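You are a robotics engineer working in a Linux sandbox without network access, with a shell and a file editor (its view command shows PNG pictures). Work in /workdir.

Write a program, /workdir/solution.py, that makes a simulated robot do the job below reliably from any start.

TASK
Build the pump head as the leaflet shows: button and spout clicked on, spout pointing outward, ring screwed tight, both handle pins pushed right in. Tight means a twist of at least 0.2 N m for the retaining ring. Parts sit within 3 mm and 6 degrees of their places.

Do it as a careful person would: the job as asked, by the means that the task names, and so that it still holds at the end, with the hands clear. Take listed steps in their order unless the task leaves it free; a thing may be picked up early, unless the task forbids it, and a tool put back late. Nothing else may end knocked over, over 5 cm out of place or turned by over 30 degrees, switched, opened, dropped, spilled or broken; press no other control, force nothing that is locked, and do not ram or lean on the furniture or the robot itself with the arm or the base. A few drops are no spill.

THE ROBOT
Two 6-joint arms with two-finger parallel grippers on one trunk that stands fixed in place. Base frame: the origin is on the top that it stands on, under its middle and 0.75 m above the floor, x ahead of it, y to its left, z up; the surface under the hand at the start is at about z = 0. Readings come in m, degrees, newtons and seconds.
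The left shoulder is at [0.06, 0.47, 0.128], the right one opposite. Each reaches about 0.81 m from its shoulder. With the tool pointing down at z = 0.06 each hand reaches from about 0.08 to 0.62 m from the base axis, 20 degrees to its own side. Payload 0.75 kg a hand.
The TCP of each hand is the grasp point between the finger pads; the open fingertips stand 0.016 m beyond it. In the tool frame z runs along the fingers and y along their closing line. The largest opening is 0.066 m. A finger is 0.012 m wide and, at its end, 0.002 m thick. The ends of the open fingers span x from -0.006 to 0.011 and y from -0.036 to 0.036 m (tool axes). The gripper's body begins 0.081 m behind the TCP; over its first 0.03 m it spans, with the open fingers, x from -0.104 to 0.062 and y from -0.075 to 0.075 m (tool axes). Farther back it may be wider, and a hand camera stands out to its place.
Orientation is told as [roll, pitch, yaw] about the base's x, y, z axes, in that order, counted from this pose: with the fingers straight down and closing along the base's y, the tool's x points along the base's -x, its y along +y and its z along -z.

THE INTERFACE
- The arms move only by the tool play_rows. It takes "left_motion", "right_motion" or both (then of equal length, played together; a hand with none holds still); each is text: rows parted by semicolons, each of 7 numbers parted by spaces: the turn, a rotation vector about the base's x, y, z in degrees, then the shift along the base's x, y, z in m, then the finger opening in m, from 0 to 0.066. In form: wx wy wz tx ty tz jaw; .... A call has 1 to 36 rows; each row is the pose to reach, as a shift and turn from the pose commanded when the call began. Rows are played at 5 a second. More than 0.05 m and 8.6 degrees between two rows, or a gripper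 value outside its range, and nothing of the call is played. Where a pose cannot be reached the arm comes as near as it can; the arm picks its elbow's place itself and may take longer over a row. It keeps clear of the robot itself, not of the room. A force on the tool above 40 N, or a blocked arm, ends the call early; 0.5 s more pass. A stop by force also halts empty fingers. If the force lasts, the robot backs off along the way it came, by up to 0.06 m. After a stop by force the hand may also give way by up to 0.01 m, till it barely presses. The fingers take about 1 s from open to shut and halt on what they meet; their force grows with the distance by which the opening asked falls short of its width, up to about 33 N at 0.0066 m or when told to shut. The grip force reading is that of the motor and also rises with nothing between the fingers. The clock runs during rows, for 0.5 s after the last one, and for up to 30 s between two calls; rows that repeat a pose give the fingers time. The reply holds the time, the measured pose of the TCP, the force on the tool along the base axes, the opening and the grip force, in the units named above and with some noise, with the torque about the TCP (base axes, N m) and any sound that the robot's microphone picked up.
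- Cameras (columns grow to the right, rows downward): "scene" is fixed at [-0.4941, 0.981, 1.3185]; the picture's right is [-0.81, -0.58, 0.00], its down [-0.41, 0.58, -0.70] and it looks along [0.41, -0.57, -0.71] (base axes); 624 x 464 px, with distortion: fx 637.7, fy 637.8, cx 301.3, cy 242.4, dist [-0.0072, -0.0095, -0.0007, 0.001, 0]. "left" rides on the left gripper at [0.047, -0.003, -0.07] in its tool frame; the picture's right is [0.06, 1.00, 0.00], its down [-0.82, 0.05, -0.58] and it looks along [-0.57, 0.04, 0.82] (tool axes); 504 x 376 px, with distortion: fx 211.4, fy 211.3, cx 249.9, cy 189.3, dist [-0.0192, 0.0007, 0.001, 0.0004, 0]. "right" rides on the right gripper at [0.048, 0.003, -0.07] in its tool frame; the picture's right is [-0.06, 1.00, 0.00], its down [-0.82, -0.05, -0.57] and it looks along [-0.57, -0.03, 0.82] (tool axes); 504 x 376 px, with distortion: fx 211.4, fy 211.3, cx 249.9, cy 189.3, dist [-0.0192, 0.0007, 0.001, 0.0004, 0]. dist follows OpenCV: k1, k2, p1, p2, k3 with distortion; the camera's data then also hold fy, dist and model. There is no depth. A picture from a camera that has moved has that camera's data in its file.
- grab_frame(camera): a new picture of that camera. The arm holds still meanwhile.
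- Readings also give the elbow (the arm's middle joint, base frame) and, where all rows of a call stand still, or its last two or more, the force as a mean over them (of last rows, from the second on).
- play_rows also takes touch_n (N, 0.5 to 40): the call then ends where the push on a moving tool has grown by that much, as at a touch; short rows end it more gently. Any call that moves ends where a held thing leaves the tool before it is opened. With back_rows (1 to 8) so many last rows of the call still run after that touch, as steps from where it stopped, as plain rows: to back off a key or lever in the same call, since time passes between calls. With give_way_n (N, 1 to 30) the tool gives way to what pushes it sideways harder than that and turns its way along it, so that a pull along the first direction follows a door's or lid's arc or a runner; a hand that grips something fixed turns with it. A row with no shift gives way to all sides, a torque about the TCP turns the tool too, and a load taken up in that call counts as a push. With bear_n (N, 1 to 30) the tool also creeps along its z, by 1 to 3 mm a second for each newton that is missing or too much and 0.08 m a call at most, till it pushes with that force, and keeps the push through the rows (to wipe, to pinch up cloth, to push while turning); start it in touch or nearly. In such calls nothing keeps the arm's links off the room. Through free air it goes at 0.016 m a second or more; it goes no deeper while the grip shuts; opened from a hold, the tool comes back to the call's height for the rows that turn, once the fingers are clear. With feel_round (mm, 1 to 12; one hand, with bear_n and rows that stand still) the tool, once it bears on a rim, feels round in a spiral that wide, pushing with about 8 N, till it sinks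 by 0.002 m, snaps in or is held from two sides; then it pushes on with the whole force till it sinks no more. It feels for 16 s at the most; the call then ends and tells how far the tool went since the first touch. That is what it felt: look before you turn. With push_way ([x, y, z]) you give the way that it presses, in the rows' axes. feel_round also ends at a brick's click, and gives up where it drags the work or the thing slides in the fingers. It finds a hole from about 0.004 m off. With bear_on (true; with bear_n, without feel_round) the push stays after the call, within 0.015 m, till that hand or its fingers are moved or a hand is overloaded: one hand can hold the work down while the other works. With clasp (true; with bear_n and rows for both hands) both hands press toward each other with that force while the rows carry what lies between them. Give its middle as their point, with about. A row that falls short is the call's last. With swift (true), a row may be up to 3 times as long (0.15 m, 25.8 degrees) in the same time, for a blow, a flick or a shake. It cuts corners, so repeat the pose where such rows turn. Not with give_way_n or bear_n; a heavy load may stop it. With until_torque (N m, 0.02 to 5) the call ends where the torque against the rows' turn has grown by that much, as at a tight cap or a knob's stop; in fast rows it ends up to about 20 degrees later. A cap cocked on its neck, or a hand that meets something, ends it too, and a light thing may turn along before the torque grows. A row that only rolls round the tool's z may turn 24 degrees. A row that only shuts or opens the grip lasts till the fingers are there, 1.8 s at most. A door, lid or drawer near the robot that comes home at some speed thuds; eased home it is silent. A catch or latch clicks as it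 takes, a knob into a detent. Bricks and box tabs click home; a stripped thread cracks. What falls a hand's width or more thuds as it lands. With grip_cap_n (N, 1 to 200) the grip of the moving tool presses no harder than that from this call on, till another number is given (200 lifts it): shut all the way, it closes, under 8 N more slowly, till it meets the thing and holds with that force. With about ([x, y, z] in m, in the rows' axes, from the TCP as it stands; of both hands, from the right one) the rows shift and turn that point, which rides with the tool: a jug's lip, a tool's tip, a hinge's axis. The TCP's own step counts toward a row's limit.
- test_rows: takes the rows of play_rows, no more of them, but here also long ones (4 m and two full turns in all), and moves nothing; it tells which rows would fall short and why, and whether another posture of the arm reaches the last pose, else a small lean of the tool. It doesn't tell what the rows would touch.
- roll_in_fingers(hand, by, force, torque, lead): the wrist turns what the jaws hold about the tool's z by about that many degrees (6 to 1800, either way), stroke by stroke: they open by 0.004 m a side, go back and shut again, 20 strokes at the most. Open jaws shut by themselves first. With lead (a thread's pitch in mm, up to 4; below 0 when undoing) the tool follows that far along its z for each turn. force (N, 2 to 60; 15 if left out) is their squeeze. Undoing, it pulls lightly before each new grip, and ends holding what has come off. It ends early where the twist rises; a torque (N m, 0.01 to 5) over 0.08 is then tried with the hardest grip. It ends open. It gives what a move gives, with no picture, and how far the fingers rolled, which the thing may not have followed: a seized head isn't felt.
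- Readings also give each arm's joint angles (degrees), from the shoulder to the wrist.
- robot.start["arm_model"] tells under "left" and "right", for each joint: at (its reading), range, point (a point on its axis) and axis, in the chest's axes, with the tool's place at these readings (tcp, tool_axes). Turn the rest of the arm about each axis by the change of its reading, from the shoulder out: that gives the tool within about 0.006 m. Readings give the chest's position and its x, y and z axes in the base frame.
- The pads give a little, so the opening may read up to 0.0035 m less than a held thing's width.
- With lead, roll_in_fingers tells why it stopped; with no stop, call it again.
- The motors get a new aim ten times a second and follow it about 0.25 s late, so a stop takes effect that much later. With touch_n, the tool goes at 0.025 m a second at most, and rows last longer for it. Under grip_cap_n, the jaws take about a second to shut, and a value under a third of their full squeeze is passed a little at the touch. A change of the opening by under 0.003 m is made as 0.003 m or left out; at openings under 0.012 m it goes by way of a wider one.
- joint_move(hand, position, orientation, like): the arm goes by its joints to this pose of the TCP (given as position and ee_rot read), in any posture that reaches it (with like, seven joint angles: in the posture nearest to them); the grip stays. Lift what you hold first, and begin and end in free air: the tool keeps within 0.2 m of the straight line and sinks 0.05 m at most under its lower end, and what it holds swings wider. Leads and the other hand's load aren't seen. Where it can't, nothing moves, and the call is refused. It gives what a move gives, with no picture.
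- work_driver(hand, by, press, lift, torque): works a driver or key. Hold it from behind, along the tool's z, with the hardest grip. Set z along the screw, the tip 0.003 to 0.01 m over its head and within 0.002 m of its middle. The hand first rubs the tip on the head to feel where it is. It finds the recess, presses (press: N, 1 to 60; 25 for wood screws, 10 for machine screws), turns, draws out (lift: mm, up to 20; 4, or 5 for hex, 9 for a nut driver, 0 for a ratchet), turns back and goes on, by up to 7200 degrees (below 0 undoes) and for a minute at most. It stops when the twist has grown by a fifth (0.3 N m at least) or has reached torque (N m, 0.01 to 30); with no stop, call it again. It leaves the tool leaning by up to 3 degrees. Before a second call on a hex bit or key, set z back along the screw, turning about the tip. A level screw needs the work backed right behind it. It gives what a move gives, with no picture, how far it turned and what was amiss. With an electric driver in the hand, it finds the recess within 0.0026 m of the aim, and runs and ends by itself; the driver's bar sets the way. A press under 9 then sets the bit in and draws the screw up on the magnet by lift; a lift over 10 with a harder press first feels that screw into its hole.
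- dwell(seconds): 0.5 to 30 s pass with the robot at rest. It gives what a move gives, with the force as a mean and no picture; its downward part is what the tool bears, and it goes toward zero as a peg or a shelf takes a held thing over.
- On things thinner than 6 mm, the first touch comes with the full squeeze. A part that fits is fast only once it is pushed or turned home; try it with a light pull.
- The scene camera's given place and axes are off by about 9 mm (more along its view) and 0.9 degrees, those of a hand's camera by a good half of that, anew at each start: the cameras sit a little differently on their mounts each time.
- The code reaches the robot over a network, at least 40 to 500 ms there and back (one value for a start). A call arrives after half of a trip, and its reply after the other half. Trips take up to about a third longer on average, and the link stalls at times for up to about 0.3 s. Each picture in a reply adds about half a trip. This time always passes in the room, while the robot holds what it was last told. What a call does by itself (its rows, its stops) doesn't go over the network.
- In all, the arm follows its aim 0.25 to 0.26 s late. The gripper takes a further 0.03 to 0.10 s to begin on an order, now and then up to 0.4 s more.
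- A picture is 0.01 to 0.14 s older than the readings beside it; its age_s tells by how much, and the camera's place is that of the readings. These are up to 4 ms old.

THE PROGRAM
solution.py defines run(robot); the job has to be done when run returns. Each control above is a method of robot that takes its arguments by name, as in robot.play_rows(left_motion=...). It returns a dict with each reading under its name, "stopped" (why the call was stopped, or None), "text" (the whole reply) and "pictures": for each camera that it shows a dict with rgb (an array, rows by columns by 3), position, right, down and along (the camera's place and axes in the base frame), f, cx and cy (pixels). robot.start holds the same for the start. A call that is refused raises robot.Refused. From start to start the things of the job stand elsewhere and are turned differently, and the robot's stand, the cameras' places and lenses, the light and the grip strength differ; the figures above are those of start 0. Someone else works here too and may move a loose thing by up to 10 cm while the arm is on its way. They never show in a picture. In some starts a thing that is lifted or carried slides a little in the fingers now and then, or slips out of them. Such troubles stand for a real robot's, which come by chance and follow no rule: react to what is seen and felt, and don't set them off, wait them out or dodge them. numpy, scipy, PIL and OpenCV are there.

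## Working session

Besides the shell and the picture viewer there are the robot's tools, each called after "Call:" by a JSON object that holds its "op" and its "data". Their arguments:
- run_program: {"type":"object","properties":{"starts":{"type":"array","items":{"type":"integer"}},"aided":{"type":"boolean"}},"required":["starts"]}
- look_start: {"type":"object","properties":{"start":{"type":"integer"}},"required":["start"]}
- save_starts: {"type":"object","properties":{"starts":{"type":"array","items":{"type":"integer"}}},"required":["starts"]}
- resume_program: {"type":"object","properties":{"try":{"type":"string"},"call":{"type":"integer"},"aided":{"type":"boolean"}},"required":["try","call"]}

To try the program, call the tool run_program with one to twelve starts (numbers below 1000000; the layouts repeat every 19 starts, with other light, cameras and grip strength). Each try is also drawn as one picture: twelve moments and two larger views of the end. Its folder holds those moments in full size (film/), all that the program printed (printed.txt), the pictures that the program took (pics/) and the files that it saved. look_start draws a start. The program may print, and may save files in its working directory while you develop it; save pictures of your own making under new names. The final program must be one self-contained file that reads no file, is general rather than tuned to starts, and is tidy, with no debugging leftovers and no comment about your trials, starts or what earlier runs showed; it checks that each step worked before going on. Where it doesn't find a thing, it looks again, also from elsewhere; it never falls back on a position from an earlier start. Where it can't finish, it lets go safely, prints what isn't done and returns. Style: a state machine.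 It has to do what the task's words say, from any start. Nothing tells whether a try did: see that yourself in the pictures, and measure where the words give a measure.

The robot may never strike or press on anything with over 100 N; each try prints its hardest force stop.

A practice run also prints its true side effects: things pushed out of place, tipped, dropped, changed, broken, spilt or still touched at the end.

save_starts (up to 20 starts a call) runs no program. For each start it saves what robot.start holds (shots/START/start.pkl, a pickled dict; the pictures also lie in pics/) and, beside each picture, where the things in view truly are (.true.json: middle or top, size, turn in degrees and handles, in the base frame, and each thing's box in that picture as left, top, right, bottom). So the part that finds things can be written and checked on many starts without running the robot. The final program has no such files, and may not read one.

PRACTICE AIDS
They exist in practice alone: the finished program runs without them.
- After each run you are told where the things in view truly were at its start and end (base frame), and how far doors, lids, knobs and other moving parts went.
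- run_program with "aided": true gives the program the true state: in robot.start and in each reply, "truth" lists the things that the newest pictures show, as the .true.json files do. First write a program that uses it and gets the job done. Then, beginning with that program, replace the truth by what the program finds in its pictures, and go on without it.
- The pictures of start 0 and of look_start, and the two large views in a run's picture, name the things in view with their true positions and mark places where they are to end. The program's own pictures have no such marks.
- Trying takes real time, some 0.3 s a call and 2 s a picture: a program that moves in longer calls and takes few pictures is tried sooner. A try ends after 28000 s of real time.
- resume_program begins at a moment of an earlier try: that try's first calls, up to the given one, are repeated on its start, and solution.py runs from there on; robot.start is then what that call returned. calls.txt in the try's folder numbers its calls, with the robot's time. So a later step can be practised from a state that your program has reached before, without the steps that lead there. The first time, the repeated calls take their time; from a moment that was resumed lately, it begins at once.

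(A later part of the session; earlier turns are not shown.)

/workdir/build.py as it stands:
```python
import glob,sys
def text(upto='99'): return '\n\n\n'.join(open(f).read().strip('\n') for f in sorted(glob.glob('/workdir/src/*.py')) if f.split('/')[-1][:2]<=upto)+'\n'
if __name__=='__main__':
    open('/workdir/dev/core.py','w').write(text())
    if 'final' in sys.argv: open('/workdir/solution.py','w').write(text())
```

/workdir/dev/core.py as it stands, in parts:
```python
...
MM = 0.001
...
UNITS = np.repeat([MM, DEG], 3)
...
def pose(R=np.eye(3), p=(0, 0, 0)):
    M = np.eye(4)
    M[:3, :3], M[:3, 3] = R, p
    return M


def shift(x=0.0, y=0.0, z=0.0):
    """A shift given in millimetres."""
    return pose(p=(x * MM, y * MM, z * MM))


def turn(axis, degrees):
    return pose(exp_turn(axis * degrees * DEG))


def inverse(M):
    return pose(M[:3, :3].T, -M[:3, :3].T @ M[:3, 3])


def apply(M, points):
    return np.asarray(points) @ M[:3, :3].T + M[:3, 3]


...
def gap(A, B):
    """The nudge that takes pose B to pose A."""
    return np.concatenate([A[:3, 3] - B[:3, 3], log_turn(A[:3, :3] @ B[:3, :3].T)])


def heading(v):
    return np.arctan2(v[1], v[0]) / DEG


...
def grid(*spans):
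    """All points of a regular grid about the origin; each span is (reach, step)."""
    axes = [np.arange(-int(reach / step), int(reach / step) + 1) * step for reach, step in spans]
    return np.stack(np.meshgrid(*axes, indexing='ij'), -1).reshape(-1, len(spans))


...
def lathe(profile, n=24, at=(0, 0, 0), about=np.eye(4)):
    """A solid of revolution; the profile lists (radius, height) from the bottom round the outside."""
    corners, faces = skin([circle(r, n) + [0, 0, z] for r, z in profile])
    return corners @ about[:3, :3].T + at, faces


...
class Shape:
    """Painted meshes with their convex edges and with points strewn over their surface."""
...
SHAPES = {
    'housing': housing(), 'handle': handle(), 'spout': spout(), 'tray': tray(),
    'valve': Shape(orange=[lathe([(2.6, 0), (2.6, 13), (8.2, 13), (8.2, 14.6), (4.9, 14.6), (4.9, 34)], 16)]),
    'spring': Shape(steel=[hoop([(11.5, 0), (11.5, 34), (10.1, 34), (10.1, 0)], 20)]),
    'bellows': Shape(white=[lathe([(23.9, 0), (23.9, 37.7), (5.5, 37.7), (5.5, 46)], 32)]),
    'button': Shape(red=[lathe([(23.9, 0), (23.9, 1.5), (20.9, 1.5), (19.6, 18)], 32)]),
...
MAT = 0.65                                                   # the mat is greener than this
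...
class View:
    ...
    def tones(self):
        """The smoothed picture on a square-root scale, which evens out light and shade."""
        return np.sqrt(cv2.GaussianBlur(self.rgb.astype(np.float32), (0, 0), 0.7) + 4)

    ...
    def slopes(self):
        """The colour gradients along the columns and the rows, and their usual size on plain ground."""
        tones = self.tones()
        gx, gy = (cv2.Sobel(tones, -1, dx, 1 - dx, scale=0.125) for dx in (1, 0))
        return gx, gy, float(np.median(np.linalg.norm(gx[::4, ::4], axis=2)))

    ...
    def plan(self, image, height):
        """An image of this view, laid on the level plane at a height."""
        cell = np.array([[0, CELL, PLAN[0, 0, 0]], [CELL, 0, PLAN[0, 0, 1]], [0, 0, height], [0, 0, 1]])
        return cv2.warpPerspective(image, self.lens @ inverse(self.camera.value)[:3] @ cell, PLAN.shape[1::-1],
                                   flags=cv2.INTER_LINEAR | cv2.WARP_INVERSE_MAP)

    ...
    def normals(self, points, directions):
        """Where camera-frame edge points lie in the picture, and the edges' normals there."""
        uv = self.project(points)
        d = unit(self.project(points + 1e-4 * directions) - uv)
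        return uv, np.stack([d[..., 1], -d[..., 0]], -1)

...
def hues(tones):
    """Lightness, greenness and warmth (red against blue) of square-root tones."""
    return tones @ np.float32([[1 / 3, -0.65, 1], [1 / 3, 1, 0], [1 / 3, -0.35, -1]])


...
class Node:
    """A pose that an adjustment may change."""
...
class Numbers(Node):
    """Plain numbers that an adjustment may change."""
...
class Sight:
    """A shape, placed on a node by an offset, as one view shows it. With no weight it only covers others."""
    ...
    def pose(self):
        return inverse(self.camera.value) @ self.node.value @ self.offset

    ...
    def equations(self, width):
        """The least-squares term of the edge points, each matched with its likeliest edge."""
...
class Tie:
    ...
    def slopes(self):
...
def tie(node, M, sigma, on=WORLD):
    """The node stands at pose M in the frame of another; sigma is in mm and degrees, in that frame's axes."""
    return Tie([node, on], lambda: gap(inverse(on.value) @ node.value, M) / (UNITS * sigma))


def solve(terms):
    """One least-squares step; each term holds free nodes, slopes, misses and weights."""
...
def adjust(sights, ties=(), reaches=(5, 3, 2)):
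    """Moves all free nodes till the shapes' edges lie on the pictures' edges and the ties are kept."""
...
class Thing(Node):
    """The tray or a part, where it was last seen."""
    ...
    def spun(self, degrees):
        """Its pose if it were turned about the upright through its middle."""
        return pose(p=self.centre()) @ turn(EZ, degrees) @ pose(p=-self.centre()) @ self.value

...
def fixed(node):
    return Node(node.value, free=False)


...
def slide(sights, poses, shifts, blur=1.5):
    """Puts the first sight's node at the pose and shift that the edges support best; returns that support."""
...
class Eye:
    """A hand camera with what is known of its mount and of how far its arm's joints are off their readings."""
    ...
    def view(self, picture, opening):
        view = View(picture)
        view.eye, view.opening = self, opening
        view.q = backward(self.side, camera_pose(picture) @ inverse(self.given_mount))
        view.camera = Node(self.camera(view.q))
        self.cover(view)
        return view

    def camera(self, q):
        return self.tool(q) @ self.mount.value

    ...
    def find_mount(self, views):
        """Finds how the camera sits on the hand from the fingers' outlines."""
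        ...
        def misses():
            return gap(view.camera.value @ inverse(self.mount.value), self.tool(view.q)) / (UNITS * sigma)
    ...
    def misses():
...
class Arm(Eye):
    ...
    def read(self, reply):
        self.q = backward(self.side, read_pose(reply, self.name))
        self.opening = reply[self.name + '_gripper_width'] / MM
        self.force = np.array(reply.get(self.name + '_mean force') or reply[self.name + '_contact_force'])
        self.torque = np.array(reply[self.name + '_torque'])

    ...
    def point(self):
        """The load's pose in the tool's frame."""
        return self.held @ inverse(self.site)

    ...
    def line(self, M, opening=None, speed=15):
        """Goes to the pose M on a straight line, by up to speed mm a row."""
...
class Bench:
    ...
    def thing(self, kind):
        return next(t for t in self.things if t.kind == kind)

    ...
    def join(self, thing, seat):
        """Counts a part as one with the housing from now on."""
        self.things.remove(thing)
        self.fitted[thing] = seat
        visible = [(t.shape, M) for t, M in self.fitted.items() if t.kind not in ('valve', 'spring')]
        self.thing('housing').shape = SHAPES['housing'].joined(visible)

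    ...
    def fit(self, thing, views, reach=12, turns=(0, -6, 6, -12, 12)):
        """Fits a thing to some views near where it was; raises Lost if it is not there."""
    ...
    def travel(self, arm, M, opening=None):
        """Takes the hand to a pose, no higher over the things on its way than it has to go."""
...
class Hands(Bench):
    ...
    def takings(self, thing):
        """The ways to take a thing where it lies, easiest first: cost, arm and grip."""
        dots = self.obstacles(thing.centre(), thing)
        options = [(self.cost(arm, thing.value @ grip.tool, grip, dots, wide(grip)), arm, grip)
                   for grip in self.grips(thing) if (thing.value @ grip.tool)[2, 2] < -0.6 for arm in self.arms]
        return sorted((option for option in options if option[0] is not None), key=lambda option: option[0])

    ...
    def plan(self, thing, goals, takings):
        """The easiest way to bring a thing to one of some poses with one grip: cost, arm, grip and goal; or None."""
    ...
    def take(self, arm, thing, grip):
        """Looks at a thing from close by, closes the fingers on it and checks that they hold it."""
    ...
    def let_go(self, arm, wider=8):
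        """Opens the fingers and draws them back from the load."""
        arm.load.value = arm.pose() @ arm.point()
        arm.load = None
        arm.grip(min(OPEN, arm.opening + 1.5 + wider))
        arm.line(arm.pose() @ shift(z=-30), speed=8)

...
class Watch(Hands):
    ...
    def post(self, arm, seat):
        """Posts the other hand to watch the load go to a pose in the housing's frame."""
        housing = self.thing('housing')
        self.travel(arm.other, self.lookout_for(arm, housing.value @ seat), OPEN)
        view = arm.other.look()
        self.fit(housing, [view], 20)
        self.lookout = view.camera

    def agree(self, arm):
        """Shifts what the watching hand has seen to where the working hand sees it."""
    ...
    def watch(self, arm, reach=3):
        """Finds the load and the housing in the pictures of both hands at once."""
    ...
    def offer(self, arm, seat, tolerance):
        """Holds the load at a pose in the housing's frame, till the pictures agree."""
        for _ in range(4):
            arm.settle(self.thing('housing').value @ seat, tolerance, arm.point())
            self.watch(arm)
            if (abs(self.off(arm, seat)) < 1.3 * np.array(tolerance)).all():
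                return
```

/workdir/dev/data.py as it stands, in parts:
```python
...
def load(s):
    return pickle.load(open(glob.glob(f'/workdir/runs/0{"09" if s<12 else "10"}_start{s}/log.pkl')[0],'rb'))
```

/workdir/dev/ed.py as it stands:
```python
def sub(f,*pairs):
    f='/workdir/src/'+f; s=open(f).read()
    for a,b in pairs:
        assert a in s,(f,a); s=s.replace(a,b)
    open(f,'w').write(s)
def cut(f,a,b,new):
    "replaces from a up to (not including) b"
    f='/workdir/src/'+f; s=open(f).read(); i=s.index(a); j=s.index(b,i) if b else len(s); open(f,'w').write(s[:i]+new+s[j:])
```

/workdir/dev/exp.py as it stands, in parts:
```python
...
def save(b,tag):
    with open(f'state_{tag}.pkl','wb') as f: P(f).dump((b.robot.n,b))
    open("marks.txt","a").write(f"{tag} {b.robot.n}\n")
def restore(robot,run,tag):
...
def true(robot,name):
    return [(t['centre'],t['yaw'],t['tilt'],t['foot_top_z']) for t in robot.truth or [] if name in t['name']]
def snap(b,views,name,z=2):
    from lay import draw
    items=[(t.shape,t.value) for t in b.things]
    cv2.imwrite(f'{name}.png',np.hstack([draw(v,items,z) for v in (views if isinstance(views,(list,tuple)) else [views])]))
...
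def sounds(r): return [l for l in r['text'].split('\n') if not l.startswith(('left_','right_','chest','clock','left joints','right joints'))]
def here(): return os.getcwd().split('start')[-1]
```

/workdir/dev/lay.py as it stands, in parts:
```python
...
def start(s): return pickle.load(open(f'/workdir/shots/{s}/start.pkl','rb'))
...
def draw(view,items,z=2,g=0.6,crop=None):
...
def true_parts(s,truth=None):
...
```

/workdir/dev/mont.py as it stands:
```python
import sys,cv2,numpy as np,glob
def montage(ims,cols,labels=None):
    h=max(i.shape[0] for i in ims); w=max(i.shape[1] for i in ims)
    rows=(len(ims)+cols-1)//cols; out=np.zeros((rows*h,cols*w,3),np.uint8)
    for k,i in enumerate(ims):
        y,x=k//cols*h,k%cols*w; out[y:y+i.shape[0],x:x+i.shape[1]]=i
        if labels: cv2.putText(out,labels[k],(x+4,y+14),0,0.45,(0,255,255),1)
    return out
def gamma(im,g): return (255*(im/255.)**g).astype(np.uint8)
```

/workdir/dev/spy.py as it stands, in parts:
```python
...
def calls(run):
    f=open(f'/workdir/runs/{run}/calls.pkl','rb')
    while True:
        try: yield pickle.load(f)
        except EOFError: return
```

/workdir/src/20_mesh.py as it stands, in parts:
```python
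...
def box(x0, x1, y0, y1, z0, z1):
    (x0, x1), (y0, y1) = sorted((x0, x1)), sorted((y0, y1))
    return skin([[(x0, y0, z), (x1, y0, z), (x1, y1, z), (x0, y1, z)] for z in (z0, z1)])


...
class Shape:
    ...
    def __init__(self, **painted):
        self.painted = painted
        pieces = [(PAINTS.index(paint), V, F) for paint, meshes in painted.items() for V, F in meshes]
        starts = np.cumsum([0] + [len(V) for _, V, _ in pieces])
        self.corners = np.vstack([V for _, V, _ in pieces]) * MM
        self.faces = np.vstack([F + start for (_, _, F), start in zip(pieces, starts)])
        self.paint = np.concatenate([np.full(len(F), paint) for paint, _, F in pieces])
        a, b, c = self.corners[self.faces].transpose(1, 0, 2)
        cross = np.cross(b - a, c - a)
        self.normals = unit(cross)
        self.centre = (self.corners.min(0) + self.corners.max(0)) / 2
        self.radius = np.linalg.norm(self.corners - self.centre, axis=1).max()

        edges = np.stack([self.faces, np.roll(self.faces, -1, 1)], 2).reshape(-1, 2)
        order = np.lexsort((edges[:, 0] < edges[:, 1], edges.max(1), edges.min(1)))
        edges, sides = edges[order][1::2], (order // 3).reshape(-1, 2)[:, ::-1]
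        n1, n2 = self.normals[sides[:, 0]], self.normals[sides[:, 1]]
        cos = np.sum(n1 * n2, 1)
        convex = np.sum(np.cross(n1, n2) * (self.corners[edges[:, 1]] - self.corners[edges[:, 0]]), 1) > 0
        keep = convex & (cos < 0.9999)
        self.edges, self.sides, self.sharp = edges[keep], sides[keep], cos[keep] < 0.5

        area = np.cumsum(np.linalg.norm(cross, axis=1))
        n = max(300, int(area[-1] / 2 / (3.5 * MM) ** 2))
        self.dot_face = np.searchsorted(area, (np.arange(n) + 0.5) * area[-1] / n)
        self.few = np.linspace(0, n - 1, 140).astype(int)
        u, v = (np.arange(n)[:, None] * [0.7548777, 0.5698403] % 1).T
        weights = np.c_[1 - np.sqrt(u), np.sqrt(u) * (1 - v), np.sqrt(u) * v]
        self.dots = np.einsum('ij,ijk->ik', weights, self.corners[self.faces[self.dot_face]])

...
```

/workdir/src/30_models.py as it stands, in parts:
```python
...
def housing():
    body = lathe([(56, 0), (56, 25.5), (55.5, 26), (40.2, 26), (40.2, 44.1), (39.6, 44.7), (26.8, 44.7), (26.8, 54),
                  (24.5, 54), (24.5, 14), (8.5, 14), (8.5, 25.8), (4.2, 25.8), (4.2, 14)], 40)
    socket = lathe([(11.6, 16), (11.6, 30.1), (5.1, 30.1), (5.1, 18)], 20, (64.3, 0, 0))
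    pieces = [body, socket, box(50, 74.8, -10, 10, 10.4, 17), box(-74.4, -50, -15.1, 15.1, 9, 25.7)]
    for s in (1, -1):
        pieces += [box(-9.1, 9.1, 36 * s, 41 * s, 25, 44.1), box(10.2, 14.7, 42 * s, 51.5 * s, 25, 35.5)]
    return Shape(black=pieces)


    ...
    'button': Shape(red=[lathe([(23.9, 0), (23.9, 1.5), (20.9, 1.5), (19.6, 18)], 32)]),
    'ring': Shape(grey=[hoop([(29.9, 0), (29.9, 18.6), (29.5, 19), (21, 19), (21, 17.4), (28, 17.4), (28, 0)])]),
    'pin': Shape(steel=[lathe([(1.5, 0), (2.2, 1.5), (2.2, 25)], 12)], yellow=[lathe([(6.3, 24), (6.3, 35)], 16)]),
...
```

```bash
cd /workdir/dev; export OMP_NUM_THREADS=1 OPENBLAS_NUM_THREADS=1; python3 - <<'E'
import pickle,cv2,numpy as np
from mont import montage
L=pickle.load(open('/workdir/runs/006_start2/log.pkl','rb'))
ims=[];lab=[]
for e in L:
    if e['kind']=='pic' and e['name'].startswith('hous'):
        im=e['pic']['rgb'][:,:,::-1]; im=(255*(im/255.)**0.5).astype(np.uint8)
        ims.append(im[0:300,60:444]); lab.append(e['name'])
cv2.imwrite('/workdir/v/a.png',montage(ims,4,lab))
E
```

```text
(no output)
```

View /workdir/v/a.png

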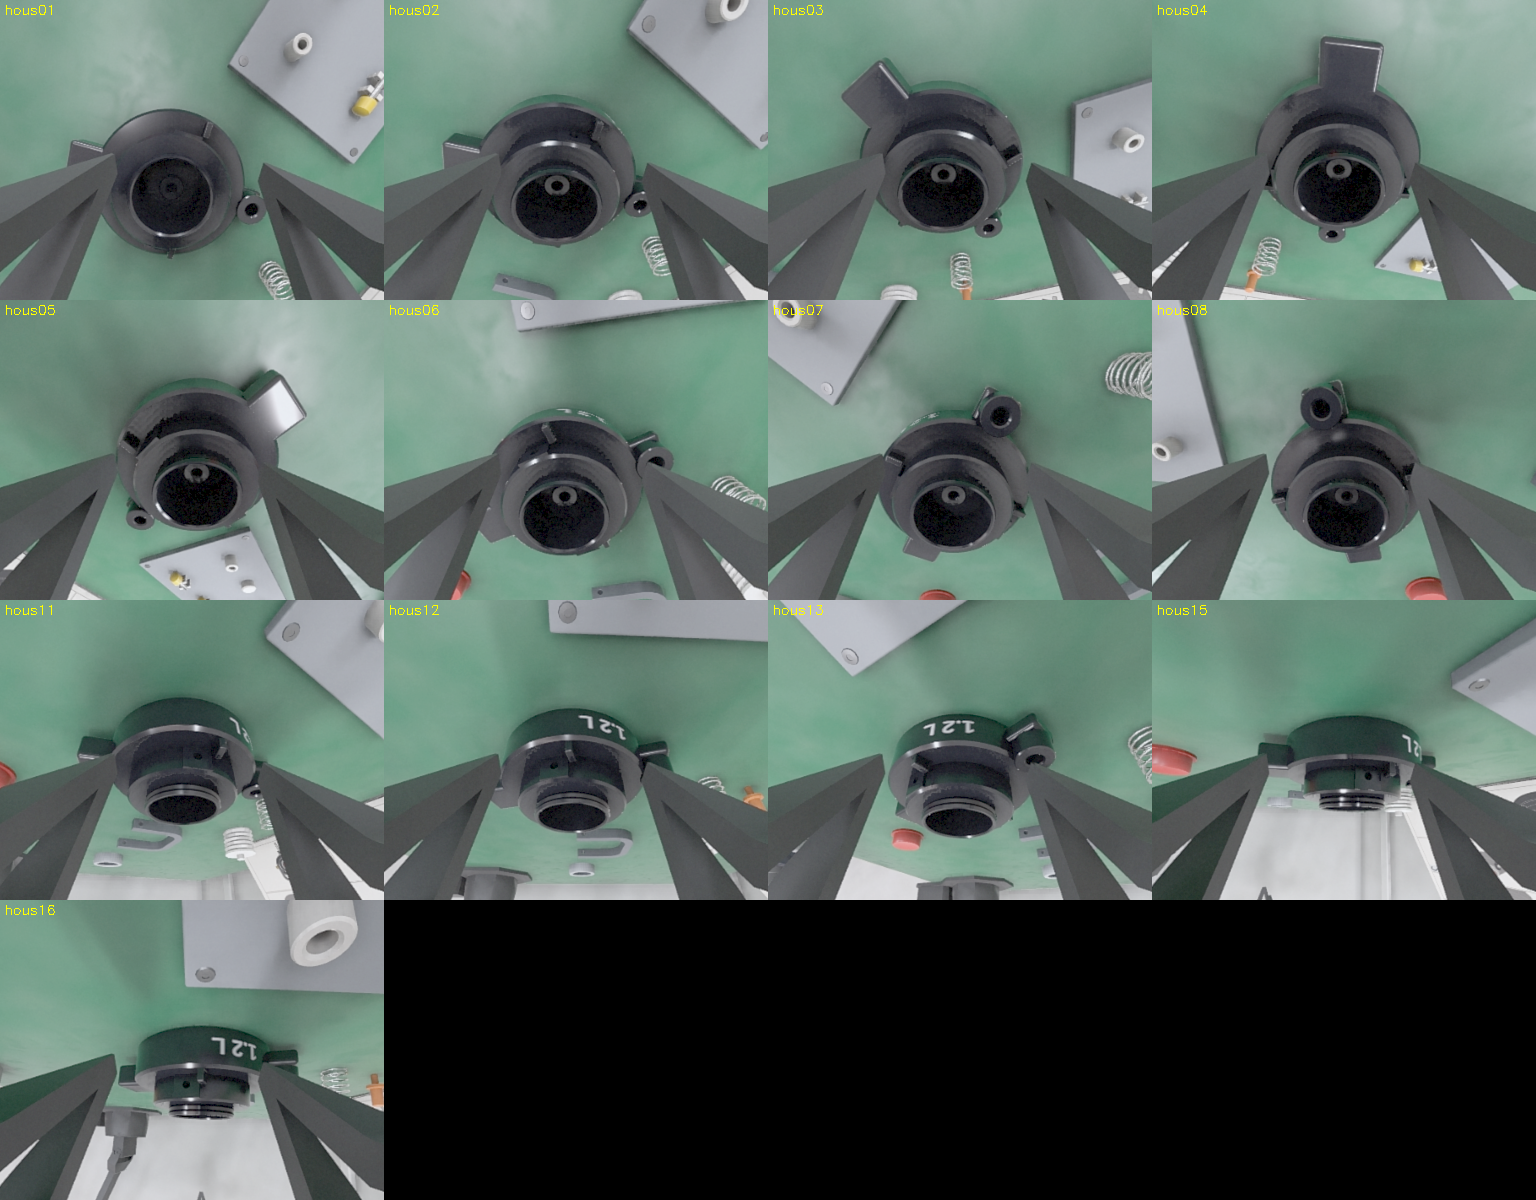

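```bash
cd /workdir/dev; export OMP_NUM_THREADS=1 OPENBLAS_NUM_THREADS=1; cat > h3.py <<'E'
from lay import *
import pickle
L=pickle.load(open('/workdir/runs/006_start2/log.pkl','rb')); st=start(2); P,T=true_parts(2)
eye=Eye('left',st); V=[]
for e in L:
    if e['kind']=='pic' and e['name'].startswith('hous'):
        v=eye.view(e['pic'],e['read']['left_gripper_width']/MM); v.name=e['name']; V.append(v)
eye.find_mount(V[:5])
for v in V: v.camera.value=eye.camera(v.q)
H=Node(P['housing'],False)
def fitall(S):
    for v in V:
        t=Thing('housing',P['housing']); t.shape=S
        s=[Sight(v,S,t,camera=fixed(v.camera))]
        slide(s,[t.spun(a) for a in (0,-3,3)],grid((20,1),(20,1),(12,2))*MM)
        v.camera.value=P['housing']@inverse(t.value)@v.camera.value
        s=[Sight(v,S,H)]; adjust(s,[tie(v.camera,v.camera.value.copy(),[5,5,5,1,1,1])],(4,3,2,2)); v.sc=s[0].score
if __name__=='__main__':
    S=SHAPES['housing']; fitall(S); ims=[]
    for v in V:
        if v.name in('hous12','hous15','hous16'):
            c=(apply(H.value,[0,0,0.028]),760)
            ims+=[draw(v,[],4.5,0.45,c)[::-1,::-1][170:620],draw(v,[(S,H.value)],4.5,0.45,c)[::-1,::-1][170:620]]
    print([(v.name,round(v.sc,2)) for v in V])
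    cv2.imwrite('/workdir/v/a.png',montage(ims,2,['']*6))
E
python3 h3.py
```

```text
[('hous01', 0.39), ('hous02', 0.43), ('hous03', 0.46), ('hous04', 0.41), ('hous05', 0.41), ('hous06', 0.33), ('hous07', 0.39), ('hous08', 0.34), ('hous11', 0.4), ('hous12', 0.47), ('hous13', 0.46), ('hous15', 0.41), ('hous16', 0.54)]
```

View /workdir/v/a.png

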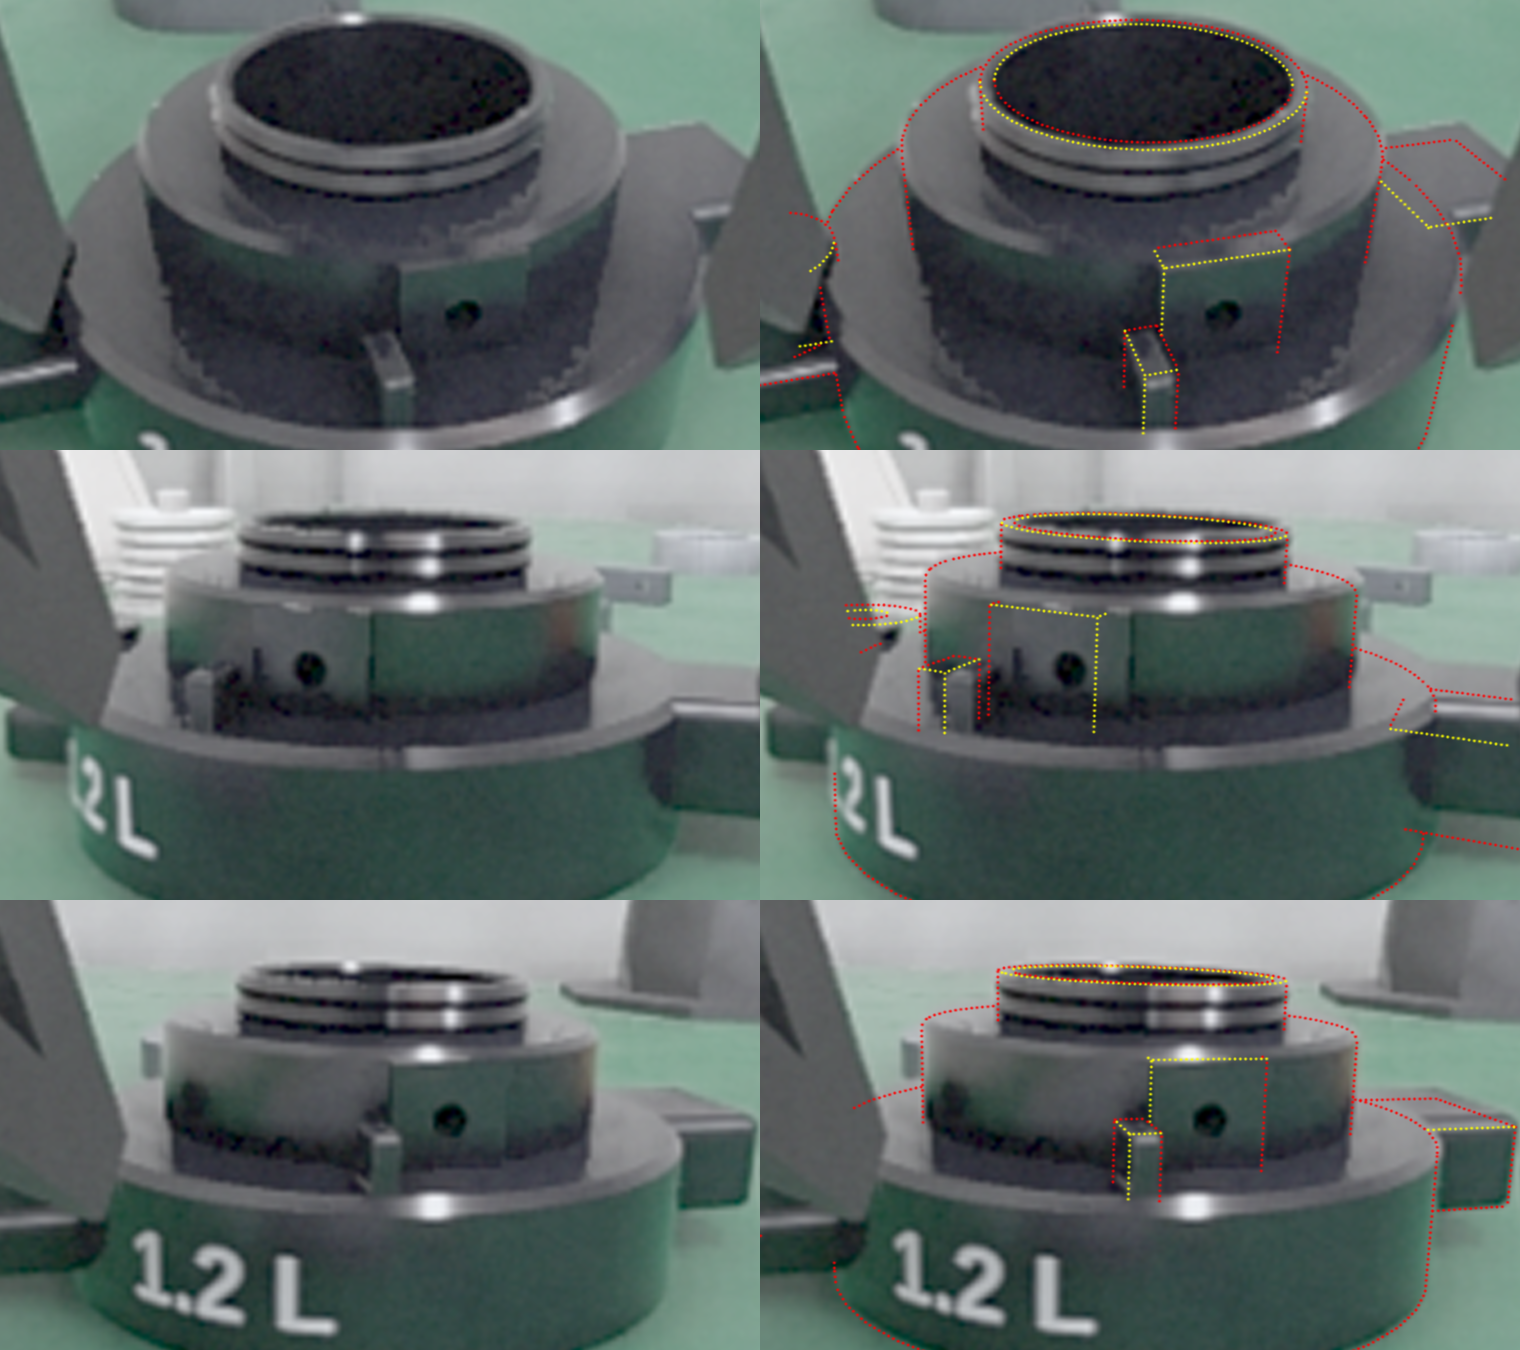

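```bash
cd /workdir/dev; export OMP_NUM_THREADS=1 OPENBLAS_NUM_THREADS=1; cat > h4.py <<'E'
from h3 import *
import h3
P0=dict(zb=26.8,cb=2,Rs=40.2,zs=45.3,cs=1.3,Rn=26.8,Rb=24.5,zt=26,zt0=9,wt=15.1,xt=74.4,xs=64.3,Rk=11.6,zk=30.1,rk=5.1,zk0=17,xb=74.8,wb=10,zb0=10.4,zb1=17,wf=9.1,yf=41,zf=44.1,s0=10.2,s1=14.7,sy0=42,sy1=51.5,sz=35.5,zh=34.5,rh=2.5)
def build(p):
    g=type('g',(),p)
    body = lathe([(56, 0), (56, g.zb-g.cb), (56-g.cb, g.zb), (g.Rs, g.zb), (g.Rs, g.zs-g.cs), (g.Rs-g.cs, g.zs), (g.Rn, g.zs), (g.Rn, 54),(g.Rb, 54), (g.Rb, 14), (8.5, 14), (8.5, 25.8), (4.2, 25.8), (4.2, 14)], 40)
    socket = lathe([(g.Rk, g.zk0), (g.Rk, g.zk), (g.rk, g.zk), (g.rk, 18)], 20, (g.xs, 0, 0))
    pieces = [body, socket, box(50, g.xb, -g.wb, g.wb, g.zb0, g.zb1), box(-g.xt, -50, -g.wt, g.wt, g.zt0, g.zt)]
    for s in (1, -1):
        pieces += [box(-g.wf, g.wf, 38.5 * s, g.yf * s, 25, g.zf), box(g.s0, g.s1, g.sy0 * s, g.sy1 * s, 25, g.sz), lathe([(g.rh,39),(g.rh,g.yf+0.05)],12,(0,0,g.zh),turn(EX,90*s))]
    S=Shape(black=pieces); S.sharp=np.sum(S.normals[S.sides[:,0]]*S.normals[S.sides[:,1]],1)<0.8
    return S
S=build(P0)
for v in V:
    t=Thing('housing',P['housing']); t.shape=S
    s=[Sight(v,S,t,camera=fixed(v.camera))]
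    slide(s,[t.spun(a) for a in (0,-3,3)],grid((25,1),(25,1),(14,2))*MM)
    v.camera.value=pose(p=P['housing'][:3,3]-t.value[:3,3])@v.camera.value
    if v.name=='hous15': v.camera.value=pose(p=P['housing'][:3,3])@turn(EZ,0)@pose(p=-P['housing'][:3,3])@v.camera.value
    v.C0=v.camera.value.copy()
p=dict(P0); names=list(p)
for it in range(14):
    S=build(p); sights=[Sight(v,S,H) for v in V]; ties=[tie(v.camera,v.C0,[6,6,6,1,1,1]) for v in V]
    adjust(sights,ties,(4,3,2) if it==0 else (2,))
    dV=[(build({**p,k:p[k]+0.01}).corners-S.corners)/0.01 for k in names]; D=Numbers(np.zeros(len(names))); terms=[]
    for o in sights:
        ns,J,r,w=o.equations(0.7); G=-J[:,:3]@H.value[:3,:3]; E=S.edges[o.edge]
        X=np.array([np.sum(G*(d[E[:,0]]*(1-o.t[:,None])+d[E[:,1]]*o.t[:,None]),1) for d in dV]).T
        terms.append((ns+[D],np.hstack([J,X]),r,w))
    solve(terms+[(t.nodes,t.slopes(),t.misses(),1) for t in ties]+[([D],np.eye(len(names)),np.array([P0[k]-p[k] for k in names]),0.3)])
    for k,x in zip(names,D.value): p[k]+=1.4*x
print([(v.name[4:],round(s.score,2)) for v,s in zip(V,sights)])
print(', '.join(f'{k}={p[k]:.1f}±{s:.1f}' for k,s in zip(names,np.sqrt(np.diag(D.spread)))))
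S=build(p); ims=[]
for v in V:
    if v.name in('hous12','hous15','hous16','hous13','hous07','hous04'):
        c=(apply(H.value,[0,0,0.028]),760)
        ims+=[draw(v,[(S,H.value)],3.6,0.45,c)[::-1,::-1][110:660]]
cv2.imwrite('/workdir/v/a.png',montage(ims,2,['']*6))
E
python3 h4.py
```

```text
Traceback (most recent call last):
  File "/workdir/dev/h4.py", line 17, in <module>
    slide(s,[t.spun(a) for a in (0,-3,3)],grid((25,1),(25,1),(14,2))*MM)
    ~~~~~^^^^^^^^^^^^^^^^^^^^^^^^^^^^^^^^^^^^^^^^^^^^^^^^^^^^^^^^^^^^^^^
  File "/workdir/dev/core.py", line 737, in slide
    support += k.sum() * sight.view.support(*edges, shifts @ sight.camera.value[:3, :3], blur)
                         ~~~~~~~~~~~~~~~~~~^^^^^^^^^^^^^^^^^^^^^^^^^^^^^^^^^^^^^^^^^^^^^^^^^^^
  File "/workdir/dev/core.py", line 399, in support
    field = sample(self.edge_field(blur), self.project(points + shifts[:, None]))
  File "/workdir/dev/core.py", line 423, in sample
    return cv2.remap(image, uv.astype(np.float32), None, cv2.INTER_LINEAR)
           ~~~~~~~~~^^^^^^^^^^^^^^^^^^^^^^^^^^^^^^^^^^^^^^^^^^^^^^^^^^^^^^
cv2.error: OpenCV(4.12.0) /io/opencv/modules/imgproc/src/imgwarp.cpp:1713: error: (-215:Assertion failed) dst.cols < SHRT_MAX && dst.rows < SHRT_MAX && src.cols < SHRT_MAX && src.rows < SHRT_MAX in function 'remap'
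```

View /workdir/v/a.png

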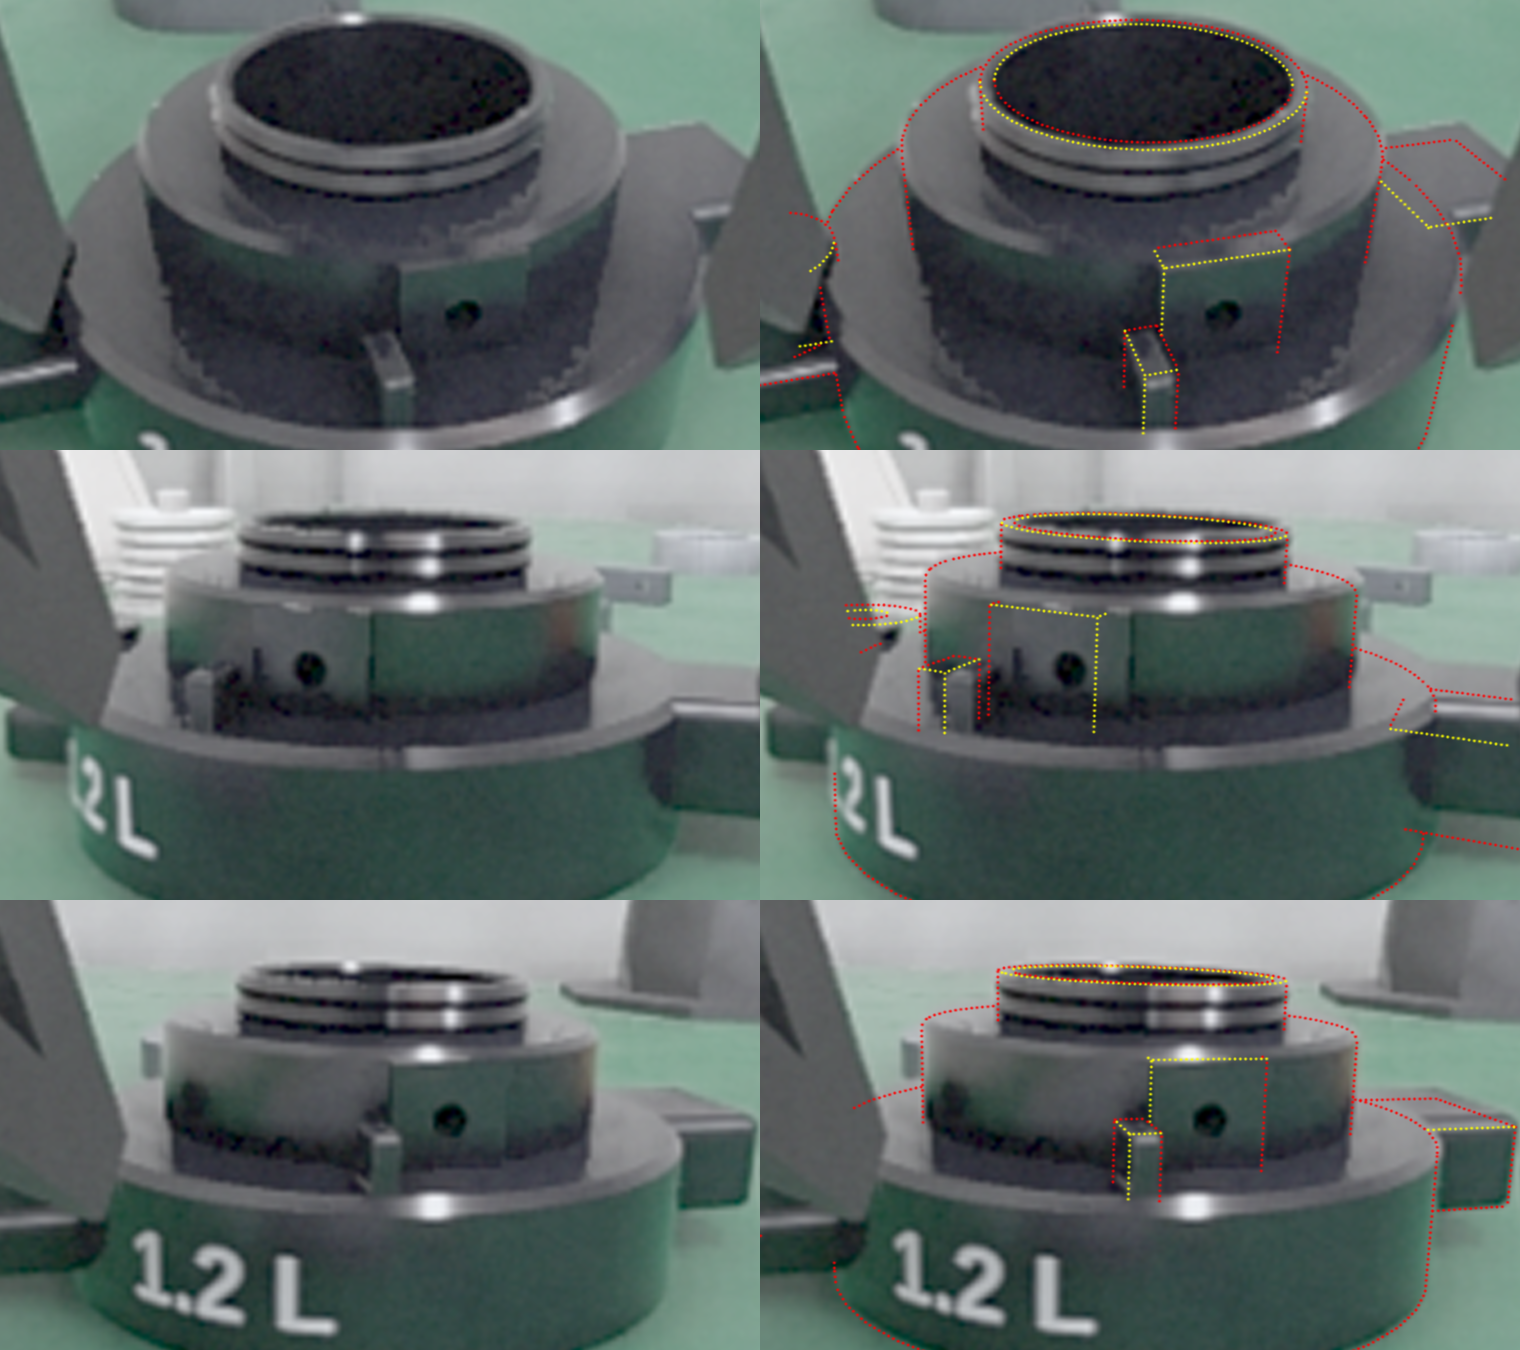

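```bash
cd /workdir/dev; export OMP_NUM_THREADS=1 OPENBLAS_NUM_THREADS=1; python3 - <<'E'
s=open('h4.py').read()
s=s.replace("(0,-3,3)],grid((25,1),(25,1),(14,2))*MM)","(0,-3,3,-6,6)],grid((24,2),(24,2),(14,2))*MM,2)")
s=s.replace("pose(p=P['housing'][:3,3]-t.value[:3,3])@v.camera.value","P['housing']@inverse(t.value)@v.camera.value").replace("[6,6,6,1,1,1]","[12,12,12,3,3,4]")
open('h4.py','w').write(s)
E
python3 h4.py
```

```text
[('01', 0.36), ('02', 0.55), ('03', 0.52), ('04', 0.46), ('05', 0.38), ('06', 0.51), ('07', 0.48), ('08', 0.49), ('11', 0.53), ('12', 0.52), ('13', 0.54), ('15', 0.52), ('16', 0.56)]
zb=27.1±0.1, cb=2.1±0.1, Rs=40.1±0.1, zs=45.5±0.1, cs=1.8±0.1, Rn=26.5±0.1, Rb=25.3±0.1, zt=25.7±0.2, zt0=9.1±0.4, wt=15.4±0.1, xt=74.5±0.1, xs=64.0±0.1, Rk=11.8±0.1, zk=29.6±0.2, rk=4.9±0.2, zk0=15.7±0.4, xb=74.7±0.2, wb=11.5±0.3, zb0=11.7±0.4, zb1=16.4±0.6, wf=9.1±0.2, yf=41.0±0.1, zf=43.8±0.2, s0=10.3±0.2, s1=14.7±0.2, sy0=41.7±0.2, sy1=51.4±0.2, sz=35.2±0.2, zh=34.9±0.3, rh=2.6±0.2
```

View /workdir/v/a.png

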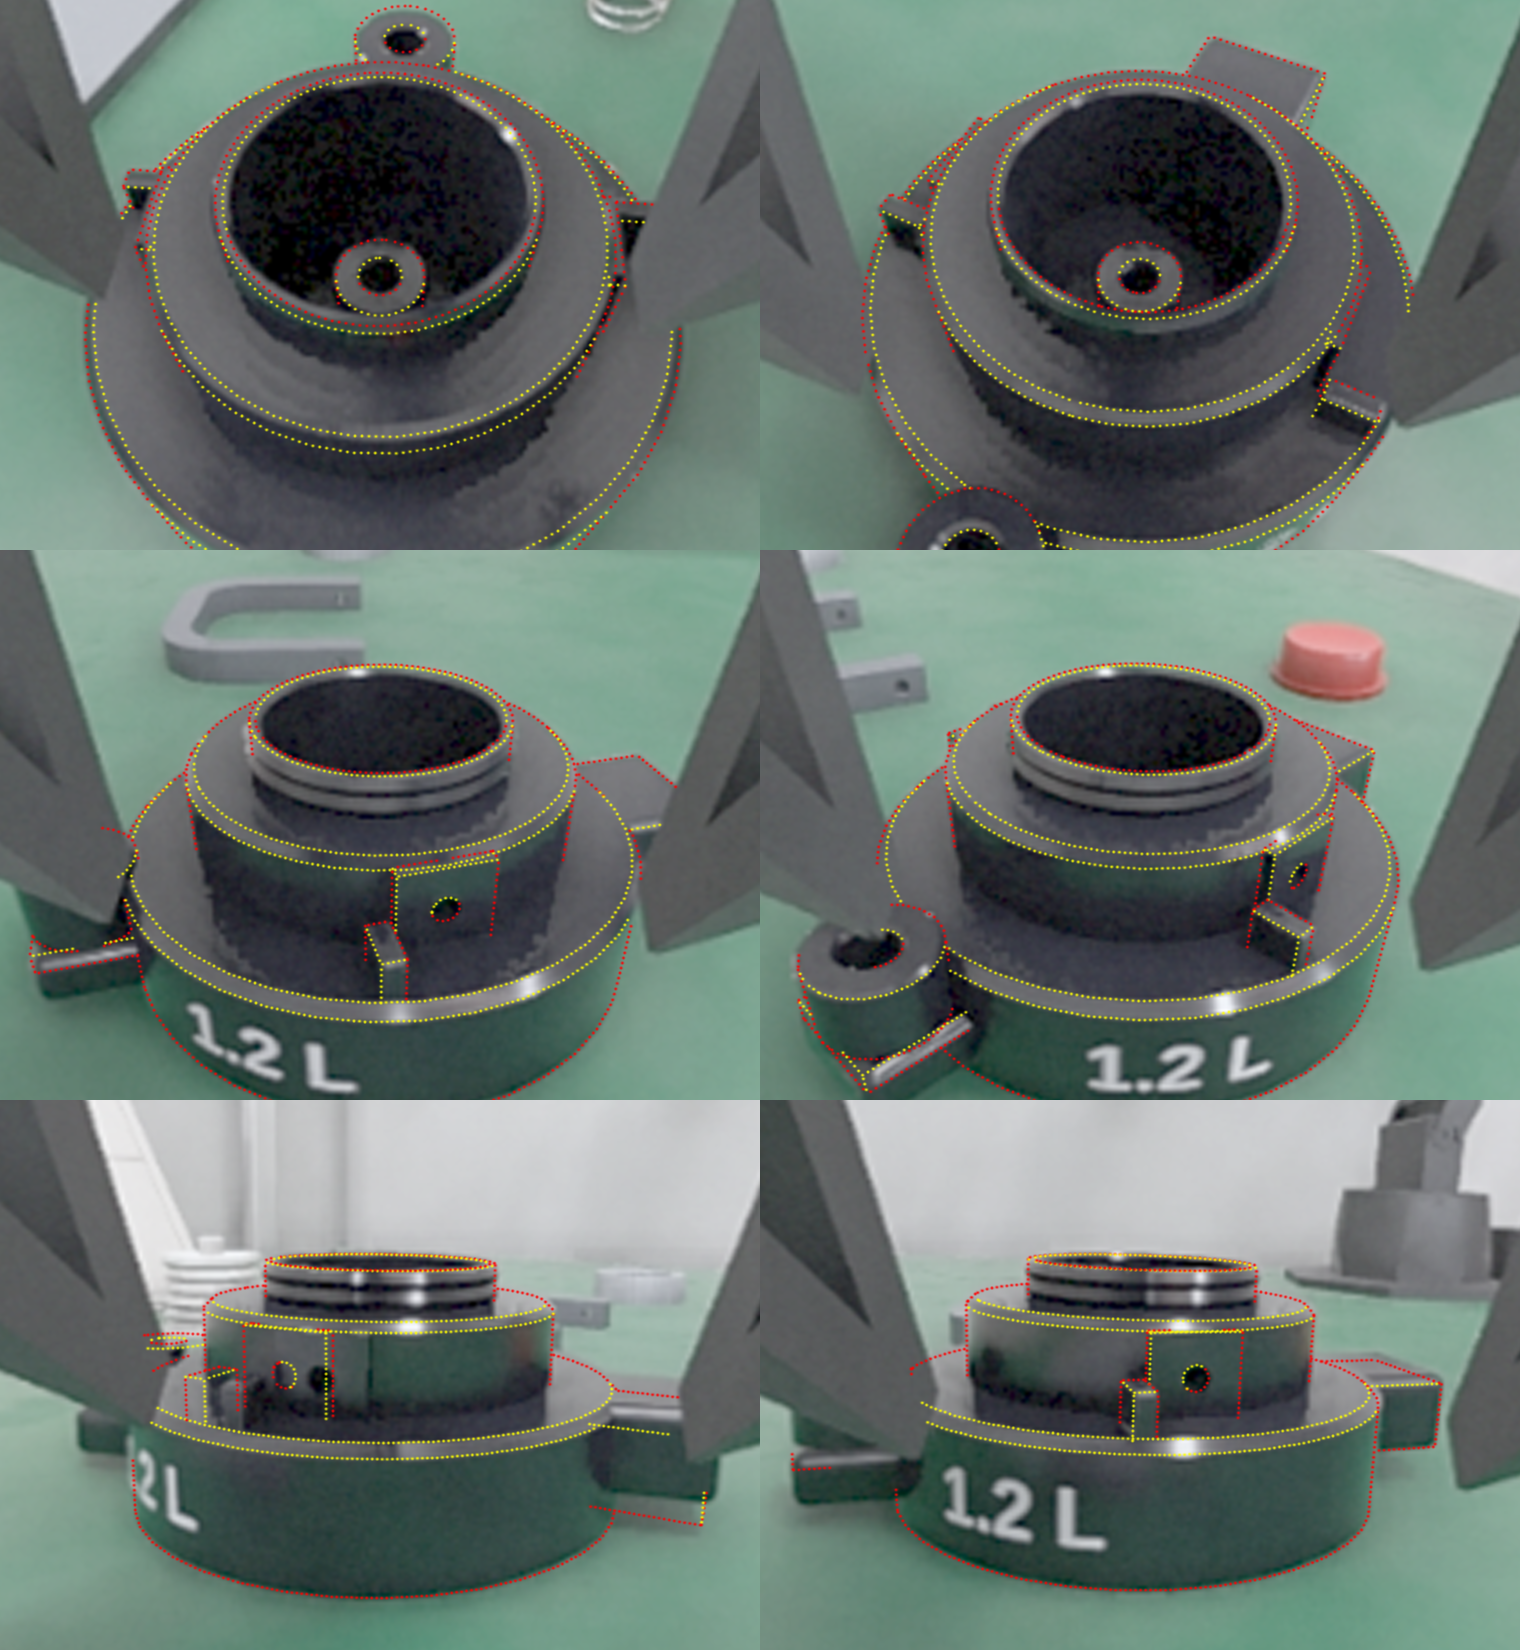

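```bash
cd /workdir/dev; export OMP_NUM_THREADS=1 OPENBLAS_NUM_THREADS=1; python3 - <<'E'
from ed import *
cut('30_models.py',"    body = lathe([(56, 0)","    return Shape(black=pieces)",'''    body = lathe([(56, 0), (56, 25.2), (53.9, 27.3), (40.1, 27.3), (40.1, 43.8), (38.3, 45.6), (26.7, 45.6), (26.7, 54),
                  (24.7, 54), (24.7, 14), (8.5, 14), (8.5, 25.8), (4.2, 25.8), (4.2, 14)], 40)
    socket = lathe([(11.7, 16), (11.7, 30), (5, 30), (5, 18)], 20, (64.2, 0, 0))
    pieces = [body, socket, box(50, 74.8, -11, 11, 10.6, 16.8), box(-74.4, -50, -15.2, 15.2, 9, 25.9)]
    for s in (1, -1):
        pieces += [box(-9.1, 9.1, 38.5 * s, 41 * s, 25, 44), box(10.3, 14.7, 42 * s, 51.5 * s, 25, 35.4)]
''')
sub('20_mesh.py',("cos[keep] < 0.5","cos[keep] < 0.75"))
sub('30_models.py',("(29.9, 18.6), (29.5, 19), (21, 19)","(29.8, 19), (21, 19)"))
E
cd ..; python3 build.py; cd dev; python3 - <<'E'
from exp import *
import pickle
b=restore(None,'029_start4','handle_offered'); h=b.thing('housing'); arm=[a for a in b.arms if a.load][0]; th=arm.load
C=[c for c in calls('029_start4')]
n,_,k,r=[c for c in C if c[1]=='grab_frame'][-1]
for a in b.arms: a.read([c for c in C if c[1]=='play_rows'][-1][3])
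v=arm.other.view(r['pictures']['left'],66); v.camera=b.lookout; arm.load=None
th.value=h.value@shift(z=27.6)
b.fit(h,[v],3); print(h.score,h.paint)
try: b.fit(th,[v],3)
except Lost: pass
print(th.score,th.paint,gap(inverse(h.value)@th.value,np.eye(4))/UNITS)
hue=hues(v.tones()); mat=(hue[...,1]>MAT)&(v.free>0); level=np.percentile(hue[...,0][mat],30); print(level, hue[120,312]/level)
E
```

```text
0.4850205978406906 0.7602728047740834
0.16710599412113172 0.8129181084198385 [-0.82 -0.14 28.25  0.09  0.09  0.67]
7.193082 [ 1.13 -0.01 -0.06]
```

```bash
cd /workdir; cat runs/029_start4/marks.txt; cat > solution.py <<'E'
import sys; sys.path.insert(0,'/workdir/dev')
from exp import *
def run(robot):
    robot=Spy(robot); b=restore(robot,f'029_start{here()}','handle_offered'); h=b.thing('housing'); arm=[a for a in b.arms if a.load][0]; th=arm.load
    for x,z in ((-4,33),(-4,28.5),(2.5,28)):
        arm.line(h.value@shift(x,0,z)@inverse(arm.point()),speed=3); v=b.watch(arm,3); print(x,z,b.off(arm,np.eye(4)),np.array(b.scores),true(robot,'housing')[0][:2],true(robot,'carrying'))
    b.let_go(arm); b.join(th,shift(z=27.7)); save(b,'handle')
    th=b.thing('pin'); s=-1; seat=shift(0,s*30,35.3)@turn(EX,-s*90)
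    T=[t for t in b.takings(th) if t[2].held[0,2]>0.8 and t[2].held[2,2]<-0.3]
    cost,arm,grip,goal=b.plan(th,[h.value@seat@shift(z=5)@turn(EZ,a) for a in SPINS],T); seat=inverse(h.value)@goal@shift(z=-5)
    print(cost,arm.name,grip.held[:3,2],(goal@grip.tool)[:3,2])
    b.take(arm,th,grip); print(arm.opening,th.score,gap(arm.held,grip.held)/UNITS); b.post(arm,seat@shift(z=27)); print(heading(h.value[:3,0]),h.score,true(robot,'housing'))
    b.travel(arm,h.value@seat@shift(z=42)@inverse(arm.point())); b.agree(arm); snap(b,b.watch(arm),'above',2); print(b.off(arm,seat),np.array(b.scores))
    arm.line(h.value@seat@shift(z=28)@inverse(arm.point()),speed=5); n=robot.n
    b.offer(arm,seat@shift(z=27),[.4,.4,1,1,1,10]); print('  calls',robot.n-n,'off',b.off(arm,seat),np.array(b.scores),true(robot,'pin')); snap(b,b.watch(arm),'offered',3); b.seat=seat; save(b,'pin_offered')
    for z in (21,15,9,5,1):
        arm.line(h.value@seat@shift(z=z)@inverse(arm.point()),speed=2); s=sounds(robot.last); v=b.watch(arm,4); print(z,b.off(arm,seat),np.array(b.scores),arm.force,s,true(robot,'housing')[0][:2],true(robot,'handle pin')[0]); snap(b,v,f'in{z}',3)
    save(b,'pin_in')
E
```

```text
handle_offered 325
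```

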